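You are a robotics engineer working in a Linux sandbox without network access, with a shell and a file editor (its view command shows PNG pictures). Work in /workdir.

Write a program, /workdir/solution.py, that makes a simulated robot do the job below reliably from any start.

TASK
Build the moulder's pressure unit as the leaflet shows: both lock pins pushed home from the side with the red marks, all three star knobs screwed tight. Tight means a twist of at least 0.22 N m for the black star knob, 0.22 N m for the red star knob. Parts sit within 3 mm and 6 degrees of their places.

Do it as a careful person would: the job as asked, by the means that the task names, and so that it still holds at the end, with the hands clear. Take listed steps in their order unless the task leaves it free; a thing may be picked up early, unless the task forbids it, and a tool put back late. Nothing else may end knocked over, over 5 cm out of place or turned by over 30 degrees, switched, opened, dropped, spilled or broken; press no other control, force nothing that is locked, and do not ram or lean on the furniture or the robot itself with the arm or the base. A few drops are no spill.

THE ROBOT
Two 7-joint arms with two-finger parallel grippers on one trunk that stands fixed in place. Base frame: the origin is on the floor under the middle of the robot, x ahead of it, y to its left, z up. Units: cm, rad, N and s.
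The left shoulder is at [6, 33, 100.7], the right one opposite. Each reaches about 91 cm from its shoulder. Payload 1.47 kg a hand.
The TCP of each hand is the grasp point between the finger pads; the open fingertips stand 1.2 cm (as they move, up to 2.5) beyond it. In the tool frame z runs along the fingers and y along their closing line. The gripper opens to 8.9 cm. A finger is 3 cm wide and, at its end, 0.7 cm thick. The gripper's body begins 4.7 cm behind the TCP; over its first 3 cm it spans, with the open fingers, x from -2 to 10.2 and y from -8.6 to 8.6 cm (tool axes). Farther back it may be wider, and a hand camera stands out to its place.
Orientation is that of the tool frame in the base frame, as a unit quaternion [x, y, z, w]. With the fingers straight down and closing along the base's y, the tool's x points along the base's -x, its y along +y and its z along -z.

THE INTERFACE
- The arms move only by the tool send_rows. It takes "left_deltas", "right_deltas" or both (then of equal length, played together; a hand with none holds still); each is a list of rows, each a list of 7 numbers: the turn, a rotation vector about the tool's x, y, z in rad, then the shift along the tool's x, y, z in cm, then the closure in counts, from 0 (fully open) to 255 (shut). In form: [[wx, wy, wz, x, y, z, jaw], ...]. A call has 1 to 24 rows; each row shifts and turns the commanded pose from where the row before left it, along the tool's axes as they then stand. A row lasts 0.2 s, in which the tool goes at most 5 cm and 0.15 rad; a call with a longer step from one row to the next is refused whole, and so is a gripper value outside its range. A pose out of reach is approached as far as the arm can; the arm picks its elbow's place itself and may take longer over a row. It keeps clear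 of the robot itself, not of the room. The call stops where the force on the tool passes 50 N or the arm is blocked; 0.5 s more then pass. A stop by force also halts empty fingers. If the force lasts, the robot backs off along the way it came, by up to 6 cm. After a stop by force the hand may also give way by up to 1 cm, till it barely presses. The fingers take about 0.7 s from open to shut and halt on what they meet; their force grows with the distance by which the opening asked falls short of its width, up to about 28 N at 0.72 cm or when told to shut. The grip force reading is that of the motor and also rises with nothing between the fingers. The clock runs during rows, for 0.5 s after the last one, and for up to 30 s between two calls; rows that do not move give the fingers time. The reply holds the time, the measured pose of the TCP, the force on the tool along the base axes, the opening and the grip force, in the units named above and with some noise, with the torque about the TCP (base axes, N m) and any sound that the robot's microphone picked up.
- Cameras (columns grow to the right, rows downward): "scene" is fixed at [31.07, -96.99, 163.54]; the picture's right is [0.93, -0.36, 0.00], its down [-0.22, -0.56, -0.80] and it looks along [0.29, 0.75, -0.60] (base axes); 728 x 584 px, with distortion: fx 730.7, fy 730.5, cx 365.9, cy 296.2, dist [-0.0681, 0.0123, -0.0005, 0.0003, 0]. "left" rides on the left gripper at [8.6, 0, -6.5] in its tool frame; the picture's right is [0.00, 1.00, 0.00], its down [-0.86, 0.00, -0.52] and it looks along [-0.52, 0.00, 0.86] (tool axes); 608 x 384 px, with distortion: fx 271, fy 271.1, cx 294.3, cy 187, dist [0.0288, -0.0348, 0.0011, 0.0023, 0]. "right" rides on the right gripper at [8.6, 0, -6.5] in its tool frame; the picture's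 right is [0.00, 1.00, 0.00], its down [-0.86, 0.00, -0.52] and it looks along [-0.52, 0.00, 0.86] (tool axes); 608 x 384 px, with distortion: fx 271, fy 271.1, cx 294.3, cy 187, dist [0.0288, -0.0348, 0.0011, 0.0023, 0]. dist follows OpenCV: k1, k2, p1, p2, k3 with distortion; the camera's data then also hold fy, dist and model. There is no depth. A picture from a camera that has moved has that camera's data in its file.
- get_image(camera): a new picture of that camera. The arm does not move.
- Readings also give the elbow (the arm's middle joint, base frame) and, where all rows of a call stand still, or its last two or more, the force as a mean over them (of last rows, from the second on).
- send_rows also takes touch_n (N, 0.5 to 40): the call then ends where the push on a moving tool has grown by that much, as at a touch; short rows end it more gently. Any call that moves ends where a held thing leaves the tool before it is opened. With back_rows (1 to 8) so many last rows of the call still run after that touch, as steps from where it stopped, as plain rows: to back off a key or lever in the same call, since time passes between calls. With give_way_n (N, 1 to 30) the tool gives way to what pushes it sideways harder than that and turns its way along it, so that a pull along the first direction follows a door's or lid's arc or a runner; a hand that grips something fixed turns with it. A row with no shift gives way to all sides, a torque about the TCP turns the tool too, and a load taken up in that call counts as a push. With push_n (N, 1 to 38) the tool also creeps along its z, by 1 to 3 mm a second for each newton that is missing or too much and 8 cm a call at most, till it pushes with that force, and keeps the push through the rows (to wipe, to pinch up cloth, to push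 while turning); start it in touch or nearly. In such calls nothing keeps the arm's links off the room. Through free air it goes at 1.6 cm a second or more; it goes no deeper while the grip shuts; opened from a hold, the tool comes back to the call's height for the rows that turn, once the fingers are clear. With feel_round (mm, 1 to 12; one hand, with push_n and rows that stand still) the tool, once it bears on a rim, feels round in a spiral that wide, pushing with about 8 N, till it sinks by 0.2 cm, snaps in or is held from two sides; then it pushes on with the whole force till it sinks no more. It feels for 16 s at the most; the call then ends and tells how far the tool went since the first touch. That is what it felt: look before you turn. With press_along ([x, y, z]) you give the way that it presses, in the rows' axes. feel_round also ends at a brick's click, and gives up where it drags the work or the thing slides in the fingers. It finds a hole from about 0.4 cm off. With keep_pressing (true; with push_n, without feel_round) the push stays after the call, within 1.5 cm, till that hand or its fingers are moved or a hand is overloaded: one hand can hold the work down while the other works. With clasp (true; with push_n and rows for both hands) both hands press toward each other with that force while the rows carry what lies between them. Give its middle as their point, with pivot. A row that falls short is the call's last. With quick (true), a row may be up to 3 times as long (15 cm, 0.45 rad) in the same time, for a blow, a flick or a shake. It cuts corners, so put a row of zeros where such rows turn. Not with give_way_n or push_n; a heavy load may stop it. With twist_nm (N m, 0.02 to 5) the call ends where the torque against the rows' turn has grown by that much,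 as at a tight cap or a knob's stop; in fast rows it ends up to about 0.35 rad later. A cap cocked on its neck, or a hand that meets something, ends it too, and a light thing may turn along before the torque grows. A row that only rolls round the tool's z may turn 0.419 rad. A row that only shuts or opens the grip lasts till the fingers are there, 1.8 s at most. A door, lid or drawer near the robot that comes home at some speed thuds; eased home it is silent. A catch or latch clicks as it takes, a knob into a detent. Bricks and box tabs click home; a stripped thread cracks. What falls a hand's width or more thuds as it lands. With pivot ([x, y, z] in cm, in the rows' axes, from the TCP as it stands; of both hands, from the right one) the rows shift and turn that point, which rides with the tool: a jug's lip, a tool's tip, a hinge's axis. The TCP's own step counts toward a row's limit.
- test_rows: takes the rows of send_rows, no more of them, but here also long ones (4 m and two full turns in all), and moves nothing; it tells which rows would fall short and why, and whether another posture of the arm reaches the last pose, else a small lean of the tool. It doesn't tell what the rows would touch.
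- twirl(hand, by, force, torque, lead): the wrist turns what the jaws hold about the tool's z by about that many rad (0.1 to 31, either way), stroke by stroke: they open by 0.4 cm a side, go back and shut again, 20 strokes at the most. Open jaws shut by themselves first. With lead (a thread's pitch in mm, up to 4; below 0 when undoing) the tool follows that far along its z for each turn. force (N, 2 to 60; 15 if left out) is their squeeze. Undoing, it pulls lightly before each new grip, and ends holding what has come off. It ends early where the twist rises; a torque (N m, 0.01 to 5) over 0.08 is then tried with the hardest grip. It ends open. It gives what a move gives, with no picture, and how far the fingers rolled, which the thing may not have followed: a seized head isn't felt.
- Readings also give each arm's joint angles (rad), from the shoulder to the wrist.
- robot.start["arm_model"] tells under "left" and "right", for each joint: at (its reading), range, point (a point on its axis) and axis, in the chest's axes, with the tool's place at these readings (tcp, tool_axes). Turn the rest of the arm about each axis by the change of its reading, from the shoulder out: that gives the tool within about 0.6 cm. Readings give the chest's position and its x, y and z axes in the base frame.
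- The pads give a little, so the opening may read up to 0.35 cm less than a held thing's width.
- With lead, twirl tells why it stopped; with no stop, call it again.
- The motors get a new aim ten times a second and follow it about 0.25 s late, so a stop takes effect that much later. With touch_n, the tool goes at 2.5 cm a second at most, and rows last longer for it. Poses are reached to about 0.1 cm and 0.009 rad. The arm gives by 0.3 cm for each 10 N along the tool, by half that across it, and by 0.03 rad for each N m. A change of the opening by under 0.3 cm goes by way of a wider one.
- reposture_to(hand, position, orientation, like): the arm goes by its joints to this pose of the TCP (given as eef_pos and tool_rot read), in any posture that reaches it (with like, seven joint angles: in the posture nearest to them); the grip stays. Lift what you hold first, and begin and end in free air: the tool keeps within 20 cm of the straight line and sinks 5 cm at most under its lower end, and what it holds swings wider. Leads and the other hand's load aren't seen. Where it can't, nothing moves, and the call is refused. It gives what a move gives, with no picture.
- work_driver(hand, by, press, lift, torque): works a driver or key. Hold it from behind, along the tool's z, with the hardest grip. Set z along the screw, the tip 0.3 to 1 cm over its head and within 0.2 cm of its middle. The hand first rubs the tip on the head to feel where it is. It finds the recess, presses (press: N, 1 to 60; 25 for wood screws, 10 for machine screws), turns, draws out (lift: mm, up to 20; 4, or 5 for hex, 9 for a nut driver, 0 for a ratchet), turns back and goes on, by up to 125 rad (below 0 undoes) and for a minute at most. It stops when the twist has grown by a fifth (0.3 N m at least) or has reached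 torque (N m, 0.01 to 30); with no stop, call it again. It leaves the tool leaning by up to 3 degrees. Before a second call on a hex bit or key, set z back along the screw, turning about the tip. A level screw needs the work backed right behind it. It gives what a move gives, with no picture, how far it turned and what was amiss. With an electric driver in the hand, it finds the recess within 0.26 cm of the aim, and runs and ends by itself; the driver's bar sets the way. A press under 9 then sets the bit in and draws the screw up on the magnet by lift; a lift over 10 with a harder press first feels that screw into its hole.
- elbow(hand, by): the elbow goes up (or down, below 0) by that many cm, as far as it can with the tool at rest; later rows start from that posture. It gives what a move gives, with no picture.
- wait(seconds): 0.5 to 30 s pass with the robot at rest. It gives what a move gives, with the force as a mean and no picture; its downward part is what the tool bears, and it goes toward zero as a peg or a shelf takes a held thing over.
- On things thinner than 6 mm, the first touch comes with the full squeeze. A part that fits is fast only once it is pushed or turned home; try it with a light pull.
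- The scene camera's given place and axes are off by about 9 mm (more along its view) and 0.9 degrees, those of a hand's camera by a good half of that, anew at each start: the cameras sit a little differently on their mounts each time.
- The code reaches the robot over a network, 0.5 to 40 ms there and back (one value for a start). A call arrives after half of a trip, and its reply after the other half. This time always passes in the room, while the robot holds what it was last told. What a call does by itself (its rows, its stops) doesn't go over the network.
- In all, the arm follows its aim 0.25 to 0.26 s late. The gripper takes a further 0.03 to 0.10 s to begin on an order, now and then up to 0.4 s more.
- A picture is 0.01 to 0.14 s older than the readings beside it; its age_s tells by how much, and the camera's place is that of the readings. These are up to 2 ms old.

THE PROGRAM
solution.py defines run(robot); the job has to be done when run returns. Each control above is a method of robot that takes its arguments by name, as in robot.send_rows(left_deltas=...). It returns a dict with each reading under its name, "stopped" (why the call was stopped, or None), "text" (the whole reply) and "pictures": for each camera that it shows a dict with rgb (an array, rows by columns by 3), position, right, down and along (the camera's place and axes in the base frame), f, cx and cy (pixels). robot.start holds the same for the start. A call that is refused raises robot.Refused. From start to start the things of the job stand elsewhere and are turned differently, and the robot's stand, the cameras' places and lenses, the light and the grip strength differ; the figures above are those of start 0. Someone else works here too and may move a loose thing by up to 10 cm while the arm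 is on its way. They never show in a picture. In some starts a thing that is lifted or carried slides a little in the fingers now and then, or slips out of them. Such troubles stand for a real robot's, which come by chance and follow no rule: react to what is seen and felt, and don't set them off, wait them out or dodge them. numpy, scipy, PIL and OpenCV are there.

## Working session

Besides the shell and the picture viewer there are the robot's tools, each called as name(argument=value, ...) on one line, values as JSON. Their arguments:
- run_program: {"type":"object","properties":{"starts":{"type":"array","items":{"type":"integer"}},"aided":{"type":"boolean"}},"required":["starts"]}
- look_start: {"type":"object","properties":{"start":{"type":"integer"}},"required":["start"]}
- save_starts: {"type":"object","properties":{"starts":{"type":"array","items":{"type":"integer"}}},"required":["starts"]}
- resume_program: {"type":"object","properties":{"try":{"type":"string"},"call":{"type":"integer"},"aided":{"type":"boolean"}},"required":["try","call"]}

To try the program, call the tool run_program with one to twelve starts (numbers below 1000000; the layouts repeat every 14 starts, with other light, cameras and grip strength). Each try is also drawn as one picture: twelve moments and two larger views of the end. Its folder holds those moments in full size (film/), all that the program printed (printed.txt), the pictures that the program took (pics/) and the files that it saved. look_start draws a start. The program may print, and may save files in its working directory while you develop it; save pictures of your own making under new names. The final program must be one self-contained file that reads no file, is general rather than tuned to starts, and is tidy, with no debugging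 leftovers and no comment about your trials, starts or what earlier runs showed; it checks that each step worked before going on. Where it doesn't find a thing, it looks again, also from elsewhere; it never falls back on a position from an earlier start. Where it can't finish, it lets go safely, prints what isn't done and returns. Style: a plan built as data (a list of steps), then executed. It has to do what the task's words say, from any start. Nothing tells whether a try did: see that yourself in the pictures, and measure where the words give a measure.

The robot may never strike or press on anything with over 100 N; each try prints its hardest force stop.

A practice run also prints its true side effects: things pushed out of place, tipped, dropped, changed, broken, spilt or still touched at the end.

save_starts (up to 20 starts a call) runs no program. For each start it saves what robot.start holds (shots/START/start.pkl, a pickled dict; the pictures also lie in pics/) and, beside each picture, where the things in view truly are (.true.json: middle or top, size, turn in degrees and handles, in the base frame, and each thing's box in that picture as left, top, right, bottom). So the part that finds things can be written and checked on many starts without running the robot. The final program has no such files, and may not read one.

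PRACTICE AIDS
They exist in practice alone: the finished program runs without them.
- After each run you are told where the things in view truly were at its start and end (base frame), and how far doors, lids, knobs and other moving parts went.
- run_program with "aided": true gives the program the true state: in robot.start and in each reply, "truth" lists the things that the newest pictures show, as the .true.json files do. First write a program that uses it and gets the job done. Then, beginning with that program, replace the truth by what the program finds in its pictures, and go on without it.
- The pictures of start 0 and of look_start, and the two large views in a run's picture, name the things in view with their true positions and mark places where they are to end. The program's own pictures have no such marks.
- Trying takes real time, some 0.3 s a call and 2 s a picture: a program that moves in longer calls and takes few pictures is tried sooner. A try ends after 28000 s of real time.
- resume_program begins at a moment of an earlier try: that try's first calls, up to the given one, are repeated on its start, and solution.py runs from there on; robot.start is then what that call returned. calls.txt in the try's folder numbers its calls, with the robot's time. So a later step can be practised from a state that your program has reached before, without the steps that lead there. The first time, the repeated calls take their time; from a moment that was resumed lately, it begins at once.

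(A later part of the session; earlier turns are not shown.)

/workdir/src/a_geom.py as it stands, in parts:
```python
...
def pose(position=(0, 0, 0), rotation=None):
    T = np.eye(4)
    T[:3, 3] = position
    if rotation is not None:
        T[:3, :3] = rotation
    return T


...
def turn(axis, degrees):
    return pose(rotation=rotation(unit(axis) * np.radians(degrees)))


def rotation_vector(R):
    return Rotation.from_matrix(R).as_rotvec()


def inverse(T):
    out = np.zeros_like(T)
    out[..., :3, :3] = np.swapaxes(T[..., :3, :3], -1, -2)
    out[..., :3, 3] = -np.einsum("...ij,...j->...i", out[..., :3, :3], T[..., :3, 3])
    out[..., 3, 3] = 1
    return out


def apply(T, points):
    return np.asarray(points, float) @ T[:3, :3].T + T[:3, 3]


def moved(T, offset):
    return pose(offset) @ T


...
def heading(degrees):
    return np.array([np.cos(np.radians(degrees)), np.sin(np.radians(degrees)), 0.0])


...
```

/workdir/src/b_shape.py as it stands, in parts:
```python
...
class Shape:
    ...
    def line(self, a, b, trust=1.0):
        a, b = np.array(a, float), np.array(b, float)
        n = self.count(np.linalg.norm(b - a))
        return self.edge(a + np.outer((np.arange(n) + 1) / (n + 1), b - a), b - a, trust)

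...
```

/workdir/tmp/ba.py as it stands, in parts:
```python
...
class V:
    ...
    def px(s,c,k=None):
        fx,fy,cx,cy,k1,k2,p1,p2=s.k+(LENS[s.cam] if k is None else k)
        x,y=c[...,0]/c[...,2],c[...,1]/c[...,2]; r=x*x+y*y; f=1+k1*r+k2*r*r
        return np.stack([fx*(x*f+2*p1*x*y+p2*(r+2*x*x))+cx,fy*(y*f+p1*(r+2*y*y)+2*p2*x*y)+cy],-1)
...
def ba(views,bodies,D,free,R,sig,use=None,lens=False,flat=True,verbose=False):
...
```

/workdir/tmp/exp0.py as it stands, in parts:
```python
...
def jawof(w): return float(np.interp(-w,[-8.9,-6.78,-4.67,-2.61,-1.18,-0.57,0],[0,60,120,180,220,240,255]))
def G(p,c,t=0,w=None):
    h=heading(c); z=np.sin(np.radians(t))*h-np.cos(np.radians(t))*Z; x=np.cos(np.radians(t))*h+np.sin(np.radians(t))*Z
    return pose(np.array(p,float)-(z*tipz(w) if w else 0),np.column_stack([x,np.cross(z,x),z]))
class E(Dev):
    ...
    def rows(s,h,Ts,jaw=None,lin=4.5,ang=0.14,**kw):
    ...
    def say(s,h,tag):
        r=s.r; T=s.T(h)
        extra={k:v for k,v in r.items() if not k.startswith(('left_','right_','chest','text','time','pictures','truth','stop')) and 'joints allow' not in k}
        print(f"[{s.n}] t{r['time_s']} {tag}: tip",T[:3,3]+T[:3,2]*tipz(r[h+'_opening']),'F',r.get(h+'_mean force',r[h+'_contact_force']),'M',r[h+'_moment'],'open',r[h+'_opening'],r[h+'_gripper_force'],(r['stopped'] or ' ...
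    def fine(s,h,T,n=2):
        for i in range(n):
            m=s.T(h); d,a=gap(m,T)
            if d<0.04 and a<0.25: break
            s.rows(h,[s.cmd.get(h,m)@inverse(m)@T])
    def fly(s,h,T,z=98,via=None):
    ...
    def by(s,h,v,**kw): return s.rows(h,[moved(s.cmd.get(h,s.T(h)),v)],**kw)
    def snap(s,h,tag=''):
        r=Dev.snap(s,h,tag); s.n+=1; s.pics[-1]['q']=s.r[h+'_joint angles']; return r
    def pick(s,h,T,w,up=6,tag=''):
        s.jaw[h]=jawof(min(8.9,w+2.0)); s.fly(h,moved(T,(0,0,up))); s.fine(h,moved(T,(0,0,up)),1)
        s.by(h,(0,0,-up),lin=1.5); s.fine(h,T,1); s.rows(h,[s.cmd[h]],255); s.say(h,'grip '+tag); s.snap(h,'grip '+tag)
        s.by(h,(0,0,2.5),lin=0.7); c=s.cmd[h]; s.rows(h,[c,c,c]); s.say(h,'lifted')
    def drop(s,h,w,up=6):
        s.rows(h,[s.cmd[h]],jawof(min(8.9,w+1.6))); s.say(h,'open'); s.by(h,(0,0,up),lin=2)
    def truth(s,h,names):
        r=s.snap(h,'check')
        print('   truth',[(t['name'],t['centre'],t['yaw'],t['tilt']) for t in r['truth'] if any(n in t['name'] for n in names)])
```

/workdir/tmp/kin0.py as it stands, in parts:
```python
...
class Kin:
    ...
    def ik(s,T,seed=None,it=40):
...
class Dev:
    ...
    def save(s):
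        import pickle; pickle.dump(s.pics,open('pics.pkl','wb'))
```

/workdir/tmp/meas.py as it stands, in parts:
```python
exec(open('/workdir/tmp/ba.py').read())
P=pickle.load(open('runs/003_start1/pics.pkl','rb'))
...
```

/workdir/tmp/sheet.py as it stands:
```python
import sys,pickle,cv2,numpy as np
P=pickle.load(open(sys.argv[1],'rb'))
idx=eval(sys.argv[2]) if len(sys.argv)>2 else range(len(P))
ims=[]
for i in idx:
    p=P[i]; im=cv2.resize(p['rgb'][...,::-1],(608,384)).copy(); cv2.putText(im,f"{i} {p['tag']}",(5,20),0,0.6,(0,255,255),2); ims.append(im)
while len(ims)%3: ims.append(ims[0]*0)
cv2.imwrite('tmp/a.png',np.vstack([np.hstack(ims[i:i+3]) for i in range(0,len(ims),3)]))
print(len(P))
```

View /workdir/tmp/a.png

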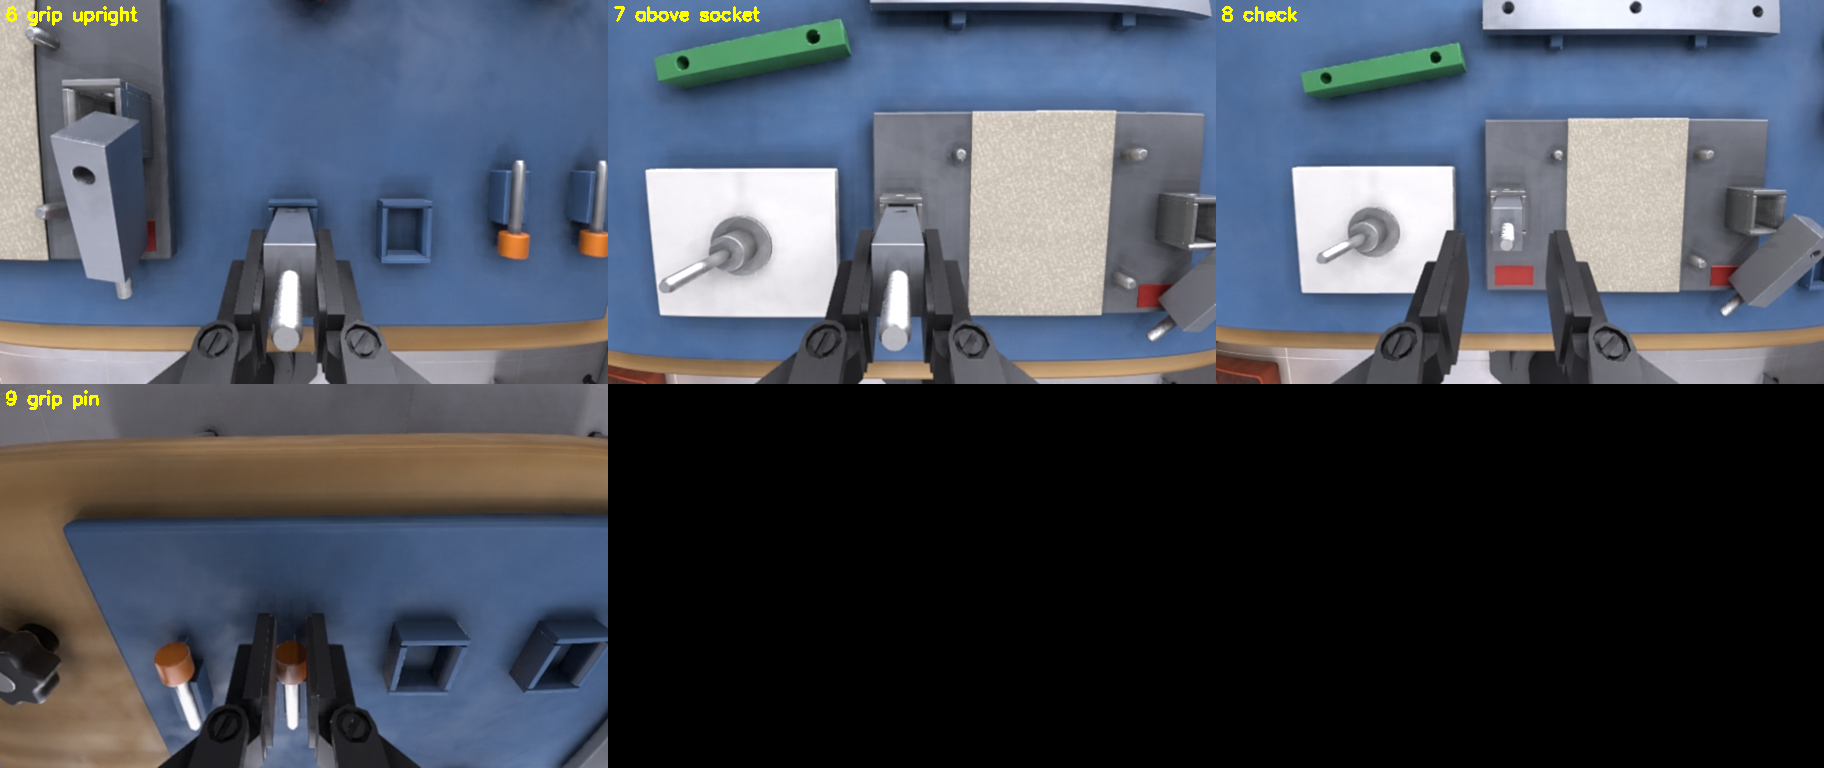

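View /workdir/start0/pics/000_scene.png

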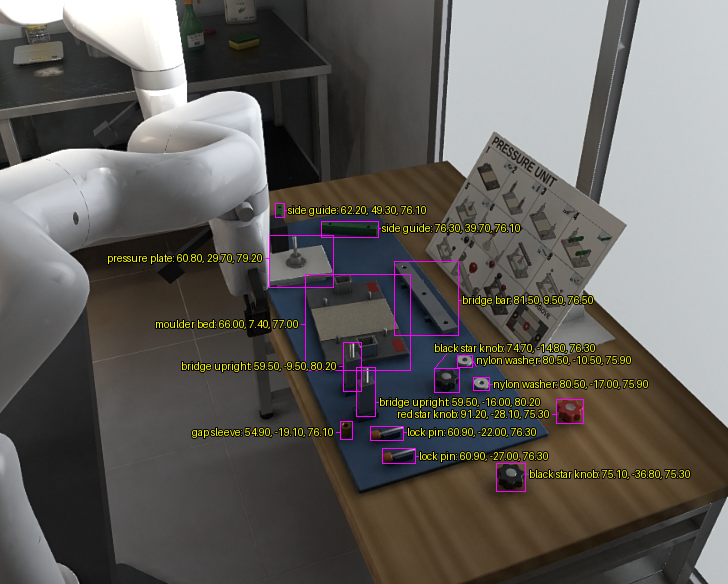

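```bash
cd /workdir && python3 -c "
import json,glob,pickle,numpy as np
seen={}
for f in glob.glob('shots/1/pics/*.true.json'):
    d=json.load(open(f))
    for t in (d if isinstance(d,list) else d.get('things',d)):
        seen[(t['name'],tuple(t['centre']))]=t
for k,t in sorted(seen.items()): print({a:b for a,b in t.items() if a!='box'})
M,b,D,R=pickle.load(open('tmp/ba4.pkl','rb'))
for n,T in b: print(n,T[:3,3].round(2),np.degrees(np.arctan2(T[1,0],T[0,0])).round(1))
"
```

```text
{'name': 'black star knob', 'centre': [59.5, -40.3, 75.3], 'size': [4.2, 4.1, 2.7], 'yaw': 138.0, 'tilt': 0, 'foot_top_z': [74.0, 76.7]}
{'name': 'black star knob', 'centre': [75.1, -28.9, 76.3], 'size': [4.2, 4.1, 2.7], 'yaw': 120.0, 'tilt': 0, 'foot_top_z': [75.0, 77.7]}
{'name': 'blue parts board', 'centre': [69.5, 4.5, 75.2], 'size': [80.0, 33.0, 2.4], 'yaw': -90.0, 'tilt': 0, 'foot_top_z': [74.0, 76.3]}
{'name': 'bridge bar', 'centre': [81.5, 4.5, 76.5], 'size': [24.0, 3.2, 1.0], 'yaw': -90.0, 'tilt': 0, 'foot_top_z': [76.0, 77.0]}
{'name': 'bridge upright', 'centre': [59.5, -21.0, 80.2], 'size': [1.8, 2.6, 10.5], 'yaw': -90.0, 'tilt': 0, 'foot_top_z': [75.0, 85.5]}
{'name': 'bridge upright', 'centre': [59.5, -14.5, 80.2], 'size': [1.8, 2.6, 10.5], 'yaw': -90.0, 'tilt': 0, 'foot_top_z': [75.0, 85.5]}
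{'name': 'gap sleeve', 'centre': [83.4, -28.9, 76.1], 'size': [1.8, 1.8, 2.3], 'yaw': -44.0, 'tilt': 0, 'foot_top_z': [75.0, 77.3]}
{'name': 'lock pin', 'centre': [60.9, -32.0, 76.3], 'size': [1.4, 1.4, 5.4], 'yaw': -90.0, 'tilt': 90, 'foot_top_z': [75.6, 77.0]}
{'name': 'lock pin', 'centre': [60.9, -27.0, 76.3], 'size': [1.4, 1.4, 5.4], 'yaw': -90.0, 'tilt': 90, 'foot_top_z': [75.6, 77.0]}
{'name': 'moulder bed', 'centre': [65.4, 4.5, 77.0], 'size': [24.0, 15.1, 4.0], 'yaw': -90.0, 'tilt': 0, 'foot_top_z': [75.0, 79.0]}
{'name': 'nylon washer', 'centre': [80.5, -22.0, 75.9], 'size': [2.6, 2.6, 0.5], 'yaw': -90.0, 'tilt': 0, 'foot_top_z': [75.7, 76.2]}
{'name': 'nylon washer', 'centre': [80.5, -15.5, 75.9], 'size': [2.6, 2.6, 0.5], 'yaw': -90.0, 'tilt': 0, 'foot_top_z': [75.7, 76.2]}
{'name': 'pressure plate', 'centre': [63.5, 26.0, 79.2], 'size': [13.6, 11.0, 8.4], 'yaw': -90.0, 'tilt': 0, 'foot_top_z': [75.0, 83.4]}
{'name': 'red star knob', 'centre': [74.0, -15.7, 76.3], 'size': [4.2, 4.1, 2.7], 'yaw': 90.0, 'tilt': 0, 'foot_top_z': [75.0, 77.7]}
{'name': 'side guide', 'centre': [63.3, 51.4, 75.1], 'size': [1.6, 13.0, 2.2], 'yaw': -119.0, 'tilt': 0, 'foot_top_z': [74.0, 76.2]}
{'name': 'side guide', 'centre': [76.9, 24.7, 76.1], 'size': [1.6, 13.0, 2.2], 'yaw': 10.0, 'tilt': 0, 'foot_top_z': [75.0, 77.2]}
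bed [65.51  4.5  75.  ] -90.0
bar [81.49  4.5  76.  ] -90.0
plate [63.52 26.03 75.  ] -90.0
guide [76.93 24.72 75.  ] 9.9
guide [63.3  51.55 74.  ] -118.8
upright [ 59.49 -14.55  75.  ] -89.0
upright [ 59.51 -21.02  75.  ] -91.1
washer [ 80.49 -15.53  75.7 ] 1.7
washer [ 80.5  -22.02  75.7 ] 0.4
sleeve [ 83.39 -28.88  75.  ] -0.1
knob [ 59.55 -40.32  74.  ] 138.5
knob [ 74.03 -15.73  75.  ] 89.6
pin [ 58.23 -27.04  76.29] 3.5
pin [ 58.23 -32.05  76.3 ] -6.5
```

```bash
cd /workdir && python3 -c "
import pickle,numpy as np
s=pickle.load(open('shots/1/start.pkl','rb')); p=s['pictures']['scene']; print(p['position'],p['along'],p['right'],p['down'])
print(s['right_eef_pos'],s['left_eef_pos'])"
cat >> tmp/exp0.py <<'EOF'
    def feel(s,h,way,push=10,mm=3,n=3,**kw):
        T=s.T(h); a=[float(v) for v in T[:3,:3].T@np.array(way,float)]
        if mm: kw['feel_round']=mm
        t=s.r['time_s']
        s.r=s.robot.send_rows(**{h+'_deltas':[[0,0,0,0,0,0,s.jaw[h]]]*n},push_n=push,press_along=a,**kw); s.n+=1; s.cmd[h]=s.T(h)
        s.say(h,'feel %.1fs'%(s.r['time_s']-t)); print('     moved',s.T(h)[:3,3]-T[:3,3],'turned',np.degrees(rotation_vector(s.T(h)[:3,:3]@T[:3,:3].T)),'|',s.r['stopped'])
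EOF
cat > solution.py <<'EOF'
exec(open('/workdir/tmp/exp0.py').read())
def run(robot):
    try: go(robot)
    except SystemExit: pass
def go(robot):
    d=E(robot); t0=time.time(); R,L='right','left'
    d.fly(L,G([40,42,102],90),104)
    al=np.array(robot.start['pictures']['scene']['along']); az=np.degrees(np.arctan2(al[1],al[0]))
    d.fly(R,G([66,-22,97],az-90),100); d.snap('scene','side') if 0 else None
    def sc(tag):
        r=robot.get_image(camera='scene'); p=dict(r['pictures']['scene']); p.update(cam='scene',tag=tag,Tright=d.T(R),Tleft=d.T(L),openright=d.r['right_opening'],openleft=8.9); d.pics.append(p); d.n+=1
    sc('side'); d.fly(R,G([66,-22,97],az),97); sc('back'); d.rows(R,[d.cmd[R]],200); sc('back200')
    d.pick(R,G([59.5,-21,79.8],0,15,1.8),1.8,7,'upright')
    T=G([65.51+0.22,-5.5,84.3],0,15,1.8); d.fly(R,T,94); d.fine(R,T); d.say(R,'above')
    d.feel(R,-Z); print(d.r['text'])
    if d.T(R)[2,3]>84.2: d.save(); return
    d.drop(R,1.8,7); d.truth(R,['upright','bed'])
    d.pick(R,G([59.5,-14.5,79.8],0,25,1.8),1.8,7,'upright')
    T=G([65.51,14.5+0.2,84.3],0,25,1.8); d.fly(R,T,94); d.fine(R,T); d.say(R,'above')
    d.feel(R,-Z)
    if d.T(R)[2,3]>84.2: d.save(); return
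    d.drop(R,1.8,7); d.truth(R,['upright','bed'])
    for py,sy,off in ((-27,-5.5,0.05),(-32,14.5,0.25)):
        rel=np.array([0.42+0.5,0,-0.42+0.5])
        d.pick(R,G(np.array([58.84,py,76.3])+rel,0,45,1.4),1.4,4,'pin')
        T=G(np.array([63.76-0.4-4.8,sy+off,77.65])+rel,0,45,1.4); d.fly(R,T,93); d.fine(R,T); d.say(R,'before hole'); d.snap(R,'before hole')
        d.feel(R,X,push=6)
        d.snap(R,'pin in'); d.rows(R,[d.cmd[R]],jawof(2.6)); d.by(R,(-2.5,0,0)); d.rows(R,[d.cmd[R]],250); d.truth(R,['pin','bed'])
        for f in (3,8):
            d.by(R,(3.5,0,0),lin=0.2,touch_n=f); d.say(R,'push'); d.truth(R,['pin','bed'])
        d.by(R,(-1.5,0,0)); d.by(R,(0,0,10)); d.truth(R,['pin','bed','upright'])
    d.save(); print('real',time.time()-t0)
EOF
```

```text
[ 41.95 -68.75 151.37] [ 0.2073  0.6722 -0.7107] [ 0.9556 -0.2947  0.    ] [-0.2095 -0.6792 -0.7034]
[40.4, -22.57, 110.16] [45.16, 10.12, 102.23]
```

run_program(starts=[1], aided=true)

```text
start 1: the program ran to its end; ended at 145 s after 89 calls; force stops 0; side effects: none; picture: runs/006_start1/film.png
truly, at the start (base frame, cm): moulder bed middle [65.4, 4.5, 77.0], turned -90.0 degrees; side guide middle [76.9, 24.7, 76.1], turned 10.0 degrees; bridge upright middle [59.5, -14.5, 80.2], turned -90.0 degrees; lock pin middle [60.9, -27.0, 76.3], turned -90.0 degrees; nylon washer middle [80.5, -15.5, 75.9], turned -90.0 degrees; side guide middle [63.3, 51.4, 75.1], turned -119.0 degrees; bridge upright middle [59.5, -21.0, 80.2], turned -90.0 degrees; lock pin middle [60.9, -32.0, 76.3], turned -90.0 degrees; nylon washer middle [80.5, -22.0, 75.9], turned -90.0 degrees; pressure plate middle [63.5, 26.0, 79.2], turned -90.0 degrees; gap sleeve middle [83.4, -28.9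, 76.1], turned -44.0 degrees; bridge bar middle [81.5, 4.5, 76.5], turned -90.0 degrees; black star knob middle [59.5, -40.3, 75.3], turned 138.0 degrees; black star knob middle [75.1, -28.9, 76.3], turned 120.0 degrees; red star knob middle [74.0, -15.7, 76.3], turned 90.0 degrees; blue parts board middle [69.5, 4.5, 75.2], turned -90.0 degrees
truly, at the end (base frame, cm): moulder bed middle [65.5, 4.5, 77.0], turned -90.0 degrees; side guide middle [76.9, 24.7, 76.1], turned 10.0 degrees; bridge upright middle [65.6, 14.5, 81.5], turned -90.0 degrees; lock pin middle [65.2, -5.4, 77.6], turned -90.0 degrees; nylon washer middle [80.5, -15.5, 75.9], turned -90.0 degrees; side guide middle [63.3, 51.4, 75.1], turned -119.0 degrees; bridge upright middle [65.6, -5.5, 81.5], turned -90.0 degrees; lock pin middle [65.2, 14.6, 77.6], turned -90.0 degrees; nylon washer middle [80.5, -22.0, 75.9], turned -90.0 degrees; pressure plate middle [63.5, 26.0, 79.2], turned -90.0 degrees; gap sleeve middle [83.4, -28.9, 76.1], turned -44.0 degrees; bridge bar middle [81.5, 4.5, 76.5], turned -90.0 degrees; black star knob middle [59.5, -40.3, 75.3], turned 138.0 degrees; black star knob middle [75.1, -28.9, 76.3], turned 120.0 degrees; red star knob middle [74.0, -15.7, 76.3], turned 89.0 degrees; blue parts board middle [69.5, 4.5, 75.2], turned -90.0 degrees
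 -0.02] open 0.08 0.0 stopped in row 9 (right hand): the force on the tool changed by as much as was asked; the  
   truth [('moulder bed', [65.4, 4.5, 77.0], -90.0, 0), ('lock pin', [64.4, -5.4, 77.6], -92.0, 93), ('lock pin', [60.9, -32.0, 76.3], -90.0, 90)]
[60] t97.0 push: tip [62.31 -5.37 78.05] F [-1.3, -0.4, 1.5] M [0.01, -0.03, 0.0] open 0.08 0.0 stopped in row 5 (right hand): the force on the tool changed by as much as was asked; the  
   truth [('moulder bed', [65.4, 4.5, 77.0], -90.0, 0), ('lock pin', [65.2, -5.4, 77.7], -91.0, 92), ('lock pin', [60.9, -32.0, 76.3], -90.0, 90)]
   truth [('moulder bed', [65.4, 4.5, 77.0], -90.0, 0), ('bridge upright', [65.5, 14.5, 81.5], -90.0, 0), ('lock pin', [65.2, -5.4, 77.6], -90.0, 90), ('bridge upright', [65.6, -5.5, 81.5], -90.0, 0), ('lock pin', [60.9, -32.0, 76.3], -90.0, 90)]
[69] t106.3 grip pin: tip [ 59.69 -31.99  76.36] F [-0.06, -0.01, -0.09] M [0.0, -0.02, -0.01] open 1.39 21.8  
[72] t108.8 lifted: tip [ 59.75 -31.94  78.85] F [0.44, 0.12, -0.07] M [0.0, -0.01, 0.0] open 1.39 21.6  
[75] t115.1 before hole: tip [59.53 14.69 77.72] F [-0.4, 0.4, 0.3] M [0.03, -0.02, -0.01] open 1.39 22.0  
[77] t135.5 feel 20.4s: tip [62.81 14.62 78.  ] F [-4.81, -1.14, -0.13] M [-0.12, -0.02, -0.1] open 1.39 21.7  {'the right tool went since the first touch': [0.09, -0.01, 0.26]}
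     moved [ 3.27 -0.08  0.27] turned [ 0.6  -0.36 -0.25] | None
   truth [('moulder bed', [65.5, 4.5, 77.0], -90.0, 0), ('lock pin', [65.2, -5.4, 77.6], -90.0, 90), ('lock pin', [64.0, 14.5, 77.6], -90.0, 94)]
[83] t141.9 push: tip [62.61 14.66 78.31] F [-1.8, 0.1, 1.2] M [0.02, 0.0, -0.01] open 0.18 0.1 stopped in row 12 (right hand): the force on the tool changed by as much as was asked; the 
   truth [('moulder bed', [65.5, 4.5, 77.0], -90.0, 0), ('lock pin', [65.2, -5.4, 77.6], -90.0, 90), ('lock pin', [65.2, 14.6, 77.7], -89.0, 93)]
[85] t143.2 push: tip [62.62 14.71 78.32] F [-1.8, -0.7, 1.8] M [-0.01, -0.02, -0.01] open 0.18 0.3 stopped in row 4 (right hand): the force on the tool changed by as much as was asked; the  
   truth [('moulder bed', [65.5, 4.5, 77.0], -90.0, 0), ('lock pin', [65.2, -5.4, 77.6], -90.0, 90), ('lock pin', [65.2, 14.6, 77.6], -90.0, 91)]
   truth [('moulder bed', [65.5, 4.5, 77.0], -90.0, 0), ('bridge upright', [65.6, 14.5, 81.5], -90.0, 0), ('lock pin', [65.2, -5.4, 77.6], -90.0, 90), ('bridge upright', [65.6, -5.5, 81.5], -90.0, 0), ('lock pin', [65.2, 14.6, 77.6], -90.0, 90)]
real 273.69815492630005
```

```bash
cd /workdir && cat runs/006_start1/printed.txt | cut -c1-420 | grep -v "^   truth"; python3 tmp/sheet.py runs/006_start1/pics.pkl 'range(7,19)'
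```

```text
[14] t27.8 grip upright: tip [ 59.5  -20.93  79.89] F [-0.09, 0.09, -0.02] M [-0.03, -0.01, -0.02] open 1.79 21.4  
[17] t30.3 lifted: tip [ 59.5  -20.95  82.29] F [-0.09, 0.14, -1.03] M [0.03, 0.0, 0.01] open 1.79 22.4  
[20] t34.3 above: tip [65.7  -5.44 84.37] F [-0.1, 0.4, -0.5] M [-0.03, 0.02, 0.0] open 1.79 22.4  
[21] t38.1 feel 3.8s: tip [65.58 -5.51 81.2 ] F [-1.58, -0.33, 2.6] M [-0.02, 0.0, 0.01] open 1.79 21.7 stopped in row 3 (right hand): it sank and bears again, or is held from two sides; the com {'the right tool went since the first touch': [-0.11, -0.1, -2.54]}
     moved [-0.14 -0.07 -3.17] turned [-0.04 -0.36  0.34] | stopped in row 3 (right hand): it sank and bears again, or is held from two sides; the commanded pose is now the measured one
time_s: 38.1
left_eef_pos: [40.03, 42.07, 102.05]
left_tool_rot: [0.707, 0.707, 0.001, 0.001]
left_contact_force: [-0.2, -0.5, 0.1]
left_mean force: [-0.17, 0.02, 0.06]
left_moment: [0.02, 0.02, -0.02]
left_opening: 8.86
left_gripper_force: 0.1
left_joint angles: [-0.417, -0.435, 0.131, 2.304, 0.058, 1.267, 1.257]
left_elbow: [-0.67, 29.3, 129.46]
right_eef_pos: [64.93, -5.52, 83.61]
right_tool_rot: [0.991, 0.003, 0.131, -0.002]
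right_contact_force: [0.1, 0.1, 0.0]
right_mean force: [-1.58, -0.33, 2.6]
right_moment: [-0.02, 0.0, 0.01]
right_opening: 1.79
right_gripper_force: 21.7
right_joint angles: [1.089, 0.764, -0.77, 1.653, 0.583, 0.723, 0.12]
right_elbow: [20.03, -14.24, 119.32]
right joints allow a turn about the tool's z of: [3.142, -4.014]
the right tool went since the first touch: [-0.11, -0.1, -2.54]
chest position: [-0.0, -0.0, 100.7]
chest axes: [[1.0, 0.0, 0.0], [0.0, 1.0, 0.0], [0.0, 0.0, 1.0]]
stopped in row 3 (right hand): it sank and bears again, or is held from two sides; the commanded pose is now the measured one
[22] t39.0 open: tip [65.56 -5.51 81.25] F [-0.05, 0.03, -0.12] M [0.0, 0.03, -0.01] open 3.44 0.0  
[29] t46.3 grip upright: tip [ 59.57 -14.53  79.8 ] F [0.14, -0.4, 0.02] M [-0.03, 0.08, -0.04] open 1.8 22.7  
[32] t48.8 lifted: tip [ 59.63 -14.56  82.24] F [-0.13, 0.03, -1.06] M [-0.03, 0.0, 0.01] open 1.8 21.9  
[35] t53.2 above: tip [65.55 14.71 84.24] F [0.9, 0.4, -1.1] M [-0.01, 0.03, -0.01] open 1.8 22.1  
[36] t58.4 feel 5.2s: tip [65.59 14.54 81.09] F [-0.61, -0.25, 3.56] M [-0.03, 0.0, 0.0] open 1.8 21.5 stopped in row 3 (right hand): it sank and bears again, or is held from two sides; the com {'the right tool went since the first touch': [0.05, -0.23, -2.72]}
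     moved [ 0.   -0.18 -3.17] turned [ 0.09 -1.06  0.14] | stopped in row 3 (right hand): it sank and bears again, or is held from two sides; the commanded pose is now the measured one
[37] t59.3 open: tip [65.57 14.54 81.15] F [0.27, -0.01, 0.1] M [0.0, -0.01, 0.02] open 3.43 0.1  
[44] t68.6 grip pin: tip [ 59.81 -27.01  76.42] F [-0.03, -0.11, 0.18] M [0.0, 0.01, 0.03] open 1.41 22.0  
[47] t71.1 lifted: tip [ 59.85 -26.97  78.96] F [-0.02, -0.23, -0.29] M [0.03, -0.01, 0.01] open 1.41 21.9  
[50] t75.9 before hole: tip [59.42 -5.41 77.73] F [0.2, -0.1, 0.3] M [0.01, 0.0, 0.01] open 1.41 21.7  
[52] t90.4 feel 14.5s: tip [62.8  -5.49 78.05] F [-4.77, 0.2, 0.35] M [-0.02, 0.02, -0.05] open 1.41 22.2 stopped in row 3 (right hand): it sank and bears again, or is held from two sides; the com {'the right tool went since the first touch': [0.1, -0.07, 0.3]}
     moved [ 3.37 -0.08  0.31] turned [-0.18 -0.26  0.42] | stopped in row 3 (right hand): it sank and bears again, or is held from two sides; the commanded pose is now the measured one
[58] t95.4 push: tip [61.65 -5.5  78.06] F [-0.6, 0.2, 1.5] M [0.01, -0.02, -0.02] open 0.08 0.0 stopped in row 9 (right hand): the force on the tool changed by as much as was asked; the  
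[60] t97.0 push: tip [62.31 -5.37 78.05] F [-1.3, -0.4, 1.5] M [0.01, -0.03, 0.0] open 0.08 0.0 stopped in row 5 (right hand): the force on the tool changed by as much as was asked; the  
[69] t106.3 grip pin: tip [ 59.69 -31.99  76.36] F [-0.06, -0.01, -0.09] M [0.0, -0.02, -0.01] open 1.39 21.8  
[72] t108.8 lifted: tip [ 59.75 -31.94  78.85] F [0.44, 0.12, -0.07] M [0.0, -0.01, 0.0] open 1.39 21.6  
[75] t115.1 before hole: tip [59.53 14.69 77.72] F [-0.4, 0.4, 0.3] M [0.03, -0.02, -0.01] open 1.39 22.0  
[77] t135.5 feel 20.4s: tip [62.81 14.62 78.  ] F [-4.81, -1.14, -0.13] M [-0.12, -0.02, -0.1] open 1.39 21.7  {'the right tool went since the first touch': [0.09, -0.01, 0.26]}
     moved [ 3.27 -0.08  0.27] turned [ 0.6  -0.36 -0.25] | None
[83] t141.9 push: tip [62.61 14.66 78.31] F [-1.8, 0.1, 1.2] M [0.02, 0.0, -0.01] open 0.18 0.1 stopped in row 12 (right hand): the force on the tool changed by as much as was asked; the 
[85] t143.2 push: tip [62.62 14.71 78.32] F [-1.8, -0.7, 1.8] M [-0.01, -0.02, -0.01] open 0.18 0.3 stopped in row 4 (right hand): the force on the tool changed by as much as was asked; the  
real 273.69815492630005
21
```

View /workdir/tmp/a.png

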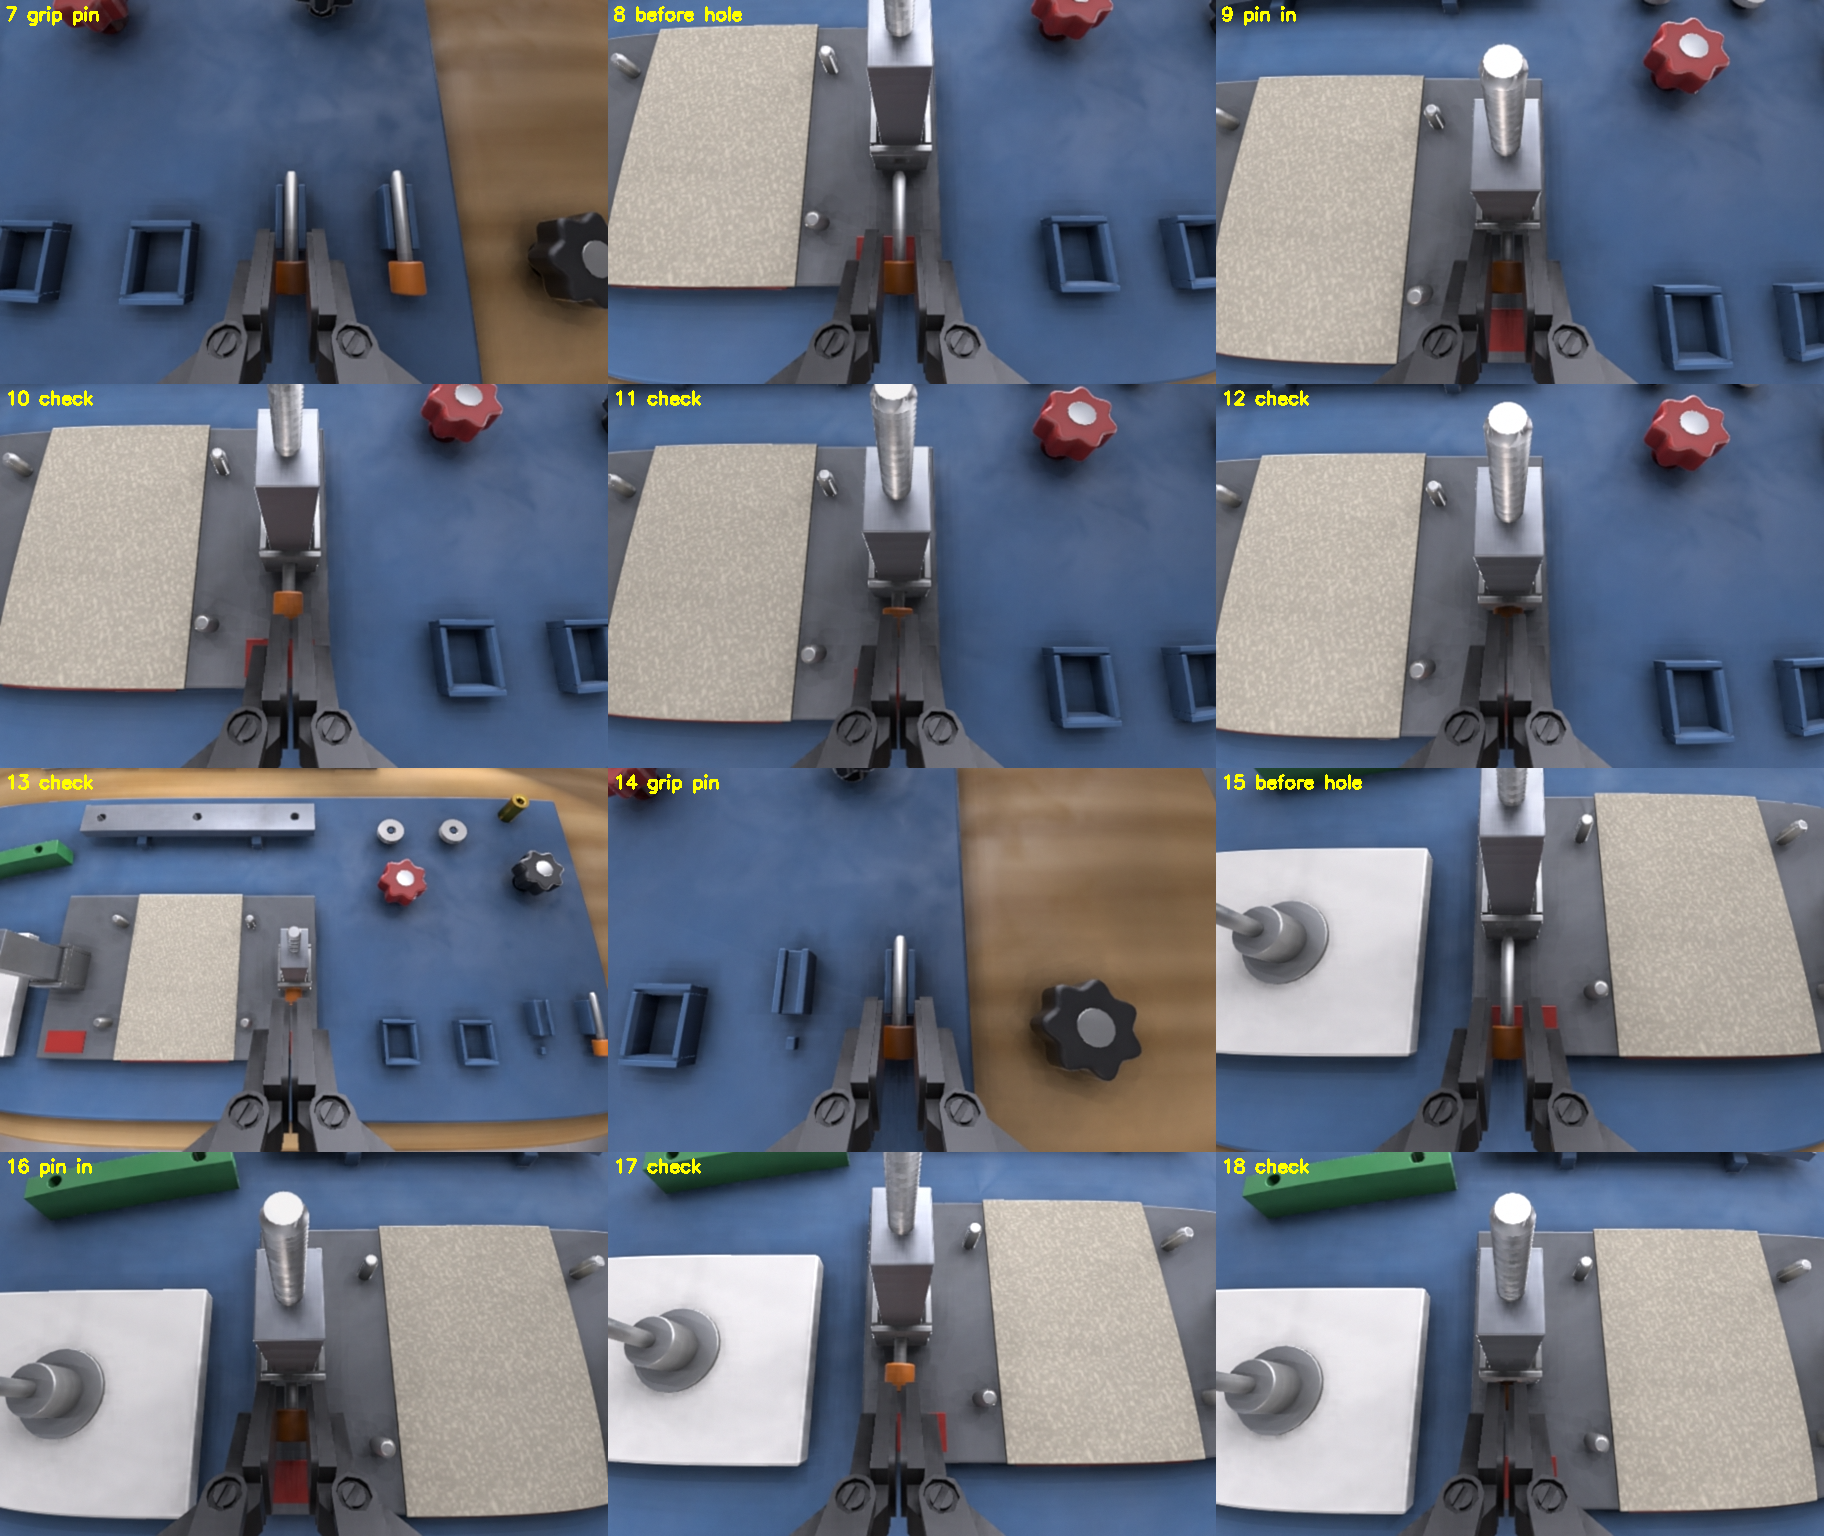

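```bash
cd /workdir && cat > tmp/grip.py <<'EOF'
exec(open('/workdir/tmp/ba.py').read())
P=pickle.load(open('runs/006_start1/pics.pkl','rb'))
def ortho(v,F,w,h,s):
    u,w_=np.meshgrid(np.arange(-w,w,1/s),np.arange(h,-h,-1/s))
    uv=v.px(apply(inverse(v.T())@F,np.stack([u,w_,0*u],-1))).astype('f4')
    im=cv2.remap(v.p['rgb'][...,::-1].copy(),uv[...,0],uv[...,1],cv2.INTER_CUBIC); im=(255*(im/255.)**.5).astype('u1')
    ov=im.copy()
    for i in range(-int(w),int(w)+1,2):
        cv2.line(ov,(int((i+w)*s),0),(int((i+w)*s),im.shape[0]),(0,255,255),1); cv2.putText(im,str(i),(int((i+w)*s)+2,12),0,0.4,(0,0,255))
    for i in range(-int(h),int(h)+1,2):
        cv2.line(ov,(0,int((h-i)*s)),(im.shape[1],int((h-i)*s)),(0,255,255),1); cv2.putText(im,str(i+8),(2,int((h-i)*s)-2),0,0.4,(0,0,255))
    return cv2.addWeighted(im,0.85,ov,0.15,0)
ims=[]
for i in range(3):
    v=V(P[i]); T=P[i]['Tright']; r=np.array(P[i]['right'])
    ax=T[:3,0] if i==0 else T[:3,1]; ax=ax*np.sign(ax@r)
    ims.append(ortho(v,pose(T[:3,3]+8*Z,np.column_stack([ax,Z,np.cross(ax,Z)])),14,14,22))
cv2.imwrite('tmp/a.png',np.hstack(ims))
EOF
python3 tmp/grip.py
```

```text
(no output)
```

View /workdir/tmp/a.png

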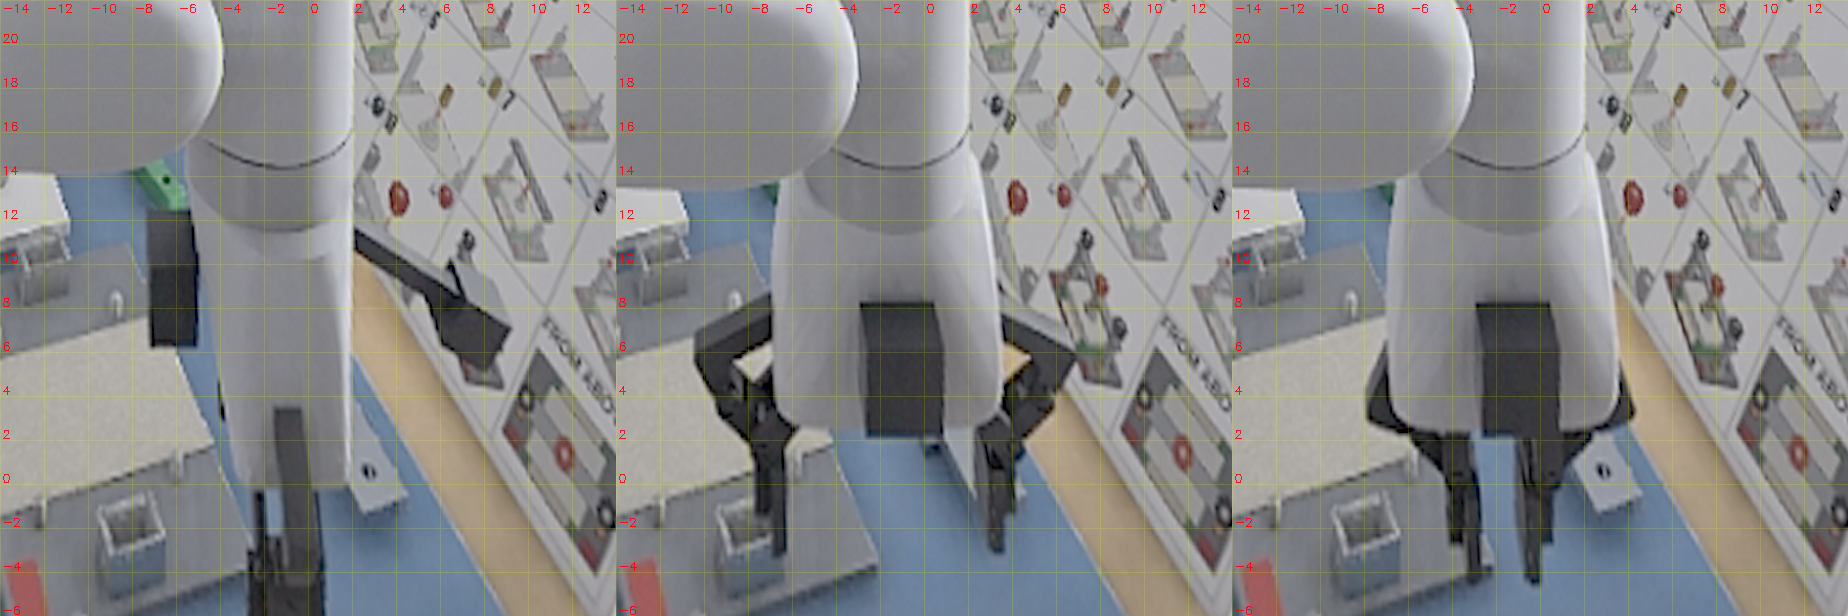

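```bash
cd /workdir
cat >> tmp/exp0.py <<'EOF'
    def seat(s,h,T,depth,tag,push=8):
        """T: tool pose when seated; depth: how far above it first contact can be."""
        s.fly(h,moved(T,(0,0,depth+0.5)),s.safe); s.fine(h,moved(T,(0,0,depth+0.5))); s.say(h,'above '+tag); s.snap(h,'above '+tag)
        s.by(h,(0,0,-depth-0.8),lin=0.25,touch_n=4); left=s.T(h)[2,3]-T[2,3]; s.say(h,'down, left %.2f'%left)
        if left>0.25:
            s.feel(h,-Z,push); left=s.T(h)[2,3]-T[2,3]; print('     left %.2f'%left)
        return left
EOF
cat > solution.py <<'EOF'
exec(open('/workdir/tmp/exp0.py').read())
def run(robot):
    d=E(robot); t0=time.time()
    try: go(d)
    except SystemExit: pass
    d.save(); print('real',time.time()-t0)
def go(d):
    R,L='right','left'; d.safe=96; B=np.array([65.55,4.5,75])
    d.fly(R,G([42,-40,100],0),96)
    for c,z,hd,y,off in (((76.93,24.72),75,-80.1,5.95,0),((63.3,51.55),74,-28.8,-5.95,0.15)):
        d.pick(L,G(np.array([*c,z+1.35])-3*heading(hd),hd,40,1.6),1.6,5,'guide')
        if d.seat(L,G(B+[-3+off,y+off,1.32+1.35],0,40,1.6),1.5,'guide')>0.3: return
        d.drop(L,1.2,7); d.truth(L,['guide','bed'])
    d.pick(L,G([63.52+0.3,26.03,77.5],0,20,2.35),2.35,7,'plate')
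    T=G(B+[0.3,0.1,2.86+2.5],0,20,2.35); d.safe=100
    if d.seat(L,T,0.7,'plate')>0.5: return
    d.drop(L,2.35,9); d.truth(L,['plate','bed','guide'])
    d.fly(L,G([44,40,100],0),100)
    d.pick(R,G([83.39+0.3,-28.88,76.1],0,30,1.8),1.8,5,'sleeve')
    T=G(B+[0.3,0.12,2.86+3.55+1.1],0,30,1.8); d.safe=96
    if d.seat(R,T,4.9,'sleeve')>0.7: return
    d.drop(R,1.8,9); d.truth(R,['plate','sleeve','bed'])
    d.fly(R,G([44,-36,100],0),100)
    def bar(p):
        T=G([0,0,0],-90,25,3.38); return pose(p)@turn(Y,-19)@moved(T,(0,-0.3,-0.5))
    d.pick(L,bar([81.49,4.5,76.5]),3.2,3,'bar')
    d.by(L,(-6,0,9)); d.snap(L,'bar up'); d.truth(L,['bar'])
    T=bar(B+[0,0,9.12+0.5]); d.by(L,T[:3,3]+[0,0,4.5]-d.cmd[L][:3,3]); d.fine(L,moved(T,(0,0,3.3))); d.say(L,'above bar'); d.snap(L,'above bar'); d.truth(L,['bar','plate','upright'])
    d.by(L,(0,0,-3.6),lin=0.25,touch_n=4); left=d.T(L)[2,3]-T[2,3]; d.say(L,'down, left %.2f'%left)
    if left>0.3:
        d.feel(L,-Z,8); left=d.T(L)[2,3]-T[2,3]; print('left',left)
    d.truth(L,['bar','plate','upright'])
    if left>0.5: return
    d.drop(L,3.4,7); d.truth(L,['bar','plate','sleeve','bed'])
EOF
python3 - <<'EOF'
exec(open('/workdir/tmp/exp0.py').read())
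import pickle
am=pickle.load(open('/workdir/shots/1/start.pkl','rb'))['arm_model']; k=Kin(am['left'],np.array([0,0,100.7]))
for t in (0,15,25,35):
  for r in (17,19,22):
    T=pose([81.49,4.5,76.5])@turn(Y,-r)@moved(G([0,0,0],-90,t,3.38),(0,-0.3,-0.5)); print(t,r,T[:3,2],[k.ik(moved(T,(0,0,z)))[1][0].round(2) for z in (0,3,6)],k.ik(T)[0])
EOF
```

```text
0 17 [ 0.29  0.   -0.96] [np.float64(10.26), np.float64(10.3), np.float64(10.99)] [[ 0.41  1.42 -0.09  0.55 -0.03  1.06 -1.15]]
0 19 [ 0.33  0.   -0.95] [np.float64(6.31), np.float64(6.27), np.float64(7.03)] [[ 0.42  1.39 -0.09  0.55 -0.05  1.   -1.13]]
0 22 [ 0.37  0.   -0.93] [np.float64(0.0), np.float64(0.0), np.float64(0.0)] [[ 0.42  1.3  -0.07  0.63 -0.11  0.86 -1.09]]
15 17 [ 0.28 -0.26 -0.92] [np.float64(0.0), np.float64(0.0), np.float64(0.0)] [[ 0.3   1.28  0.08  0.67  0.12  0.84 -1.37]]
15 19 [ 0.31 -0.26 -0.91] [np.float64(0.0), np.float64(0.0), np.float64(0.0)] [[ 0.3   1.22  0.08  0.8   0.12  0.74 -1.38]]
15 22 [ 0.36 -0.26 -0.9 ] [np.float64(0.0), np.float64(0.0), np.float64(0.0)] [[ 0.3   1.16  0.08  0.93  0.11  0.61 -1.39]]
25 17 [ 0.26 -0.42 -0.87] [np.float64(0.0), np.float64(0.0), np.float64(0.0)] [[ 0.21  1.24  0.18  0.79  0.28  0.75 -1.57]]
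25 19 [ 0.3  -0.42 -0.86] [np.float64(0.0), np.float64(0.0), np.float64(0.0)] [[ 0.2   1.2   0.19  0.88  0.28  0.67 -1.6 ]]
25 22 [ 0.34 -0.42 -0.84] [np.float64(0.0), np.float64(0.0), np.float64(0.0)] [[ 0.19  1.16  0.21  0.99  0.28  0.56 -1.63]]
35 17 [ 0.24 -0.57 -0.78] [np.float64(0.0), np.float64(0.0), np.float64(0.0)] [[ 0.13  1.27  0.28  0.8   0.43  0.76 -1.77]]
35 19 [ 0.27 -0.57 -0.77] [np.float64(0.0), np.float64(0.0), np.float64(0.0)] [[ 0.11  1.23  0.29  0.88  0.45  0.69 -1.82]]
35 22 [ 0.31 -0.57 -0.76] [np.float64(0.0), np.float64(0.0), np.float64(0.0)] [[ 0.09  1.2   0.33  0.97  0.46  0.59 -1.88]]
```

```bash
cd /workdir && python3 - <<'EOF'
s=open('solution.py').read()
s=s.replace("T=G([0,0,0],-90,25,3.38); return pose(p)@turn(Y,-19)@moved(T,(0,-0.3,-0.5))","T=G([0,0,0],-90,10,3.38); return pose(p)@turn(Y,-22)@moved(T,(0,0,-0.1))").replace("3.2,3,'bar'","2.7,3,'bar'")
open('solution.py','w').write(s)
EOF
```

```text
(no output)
```

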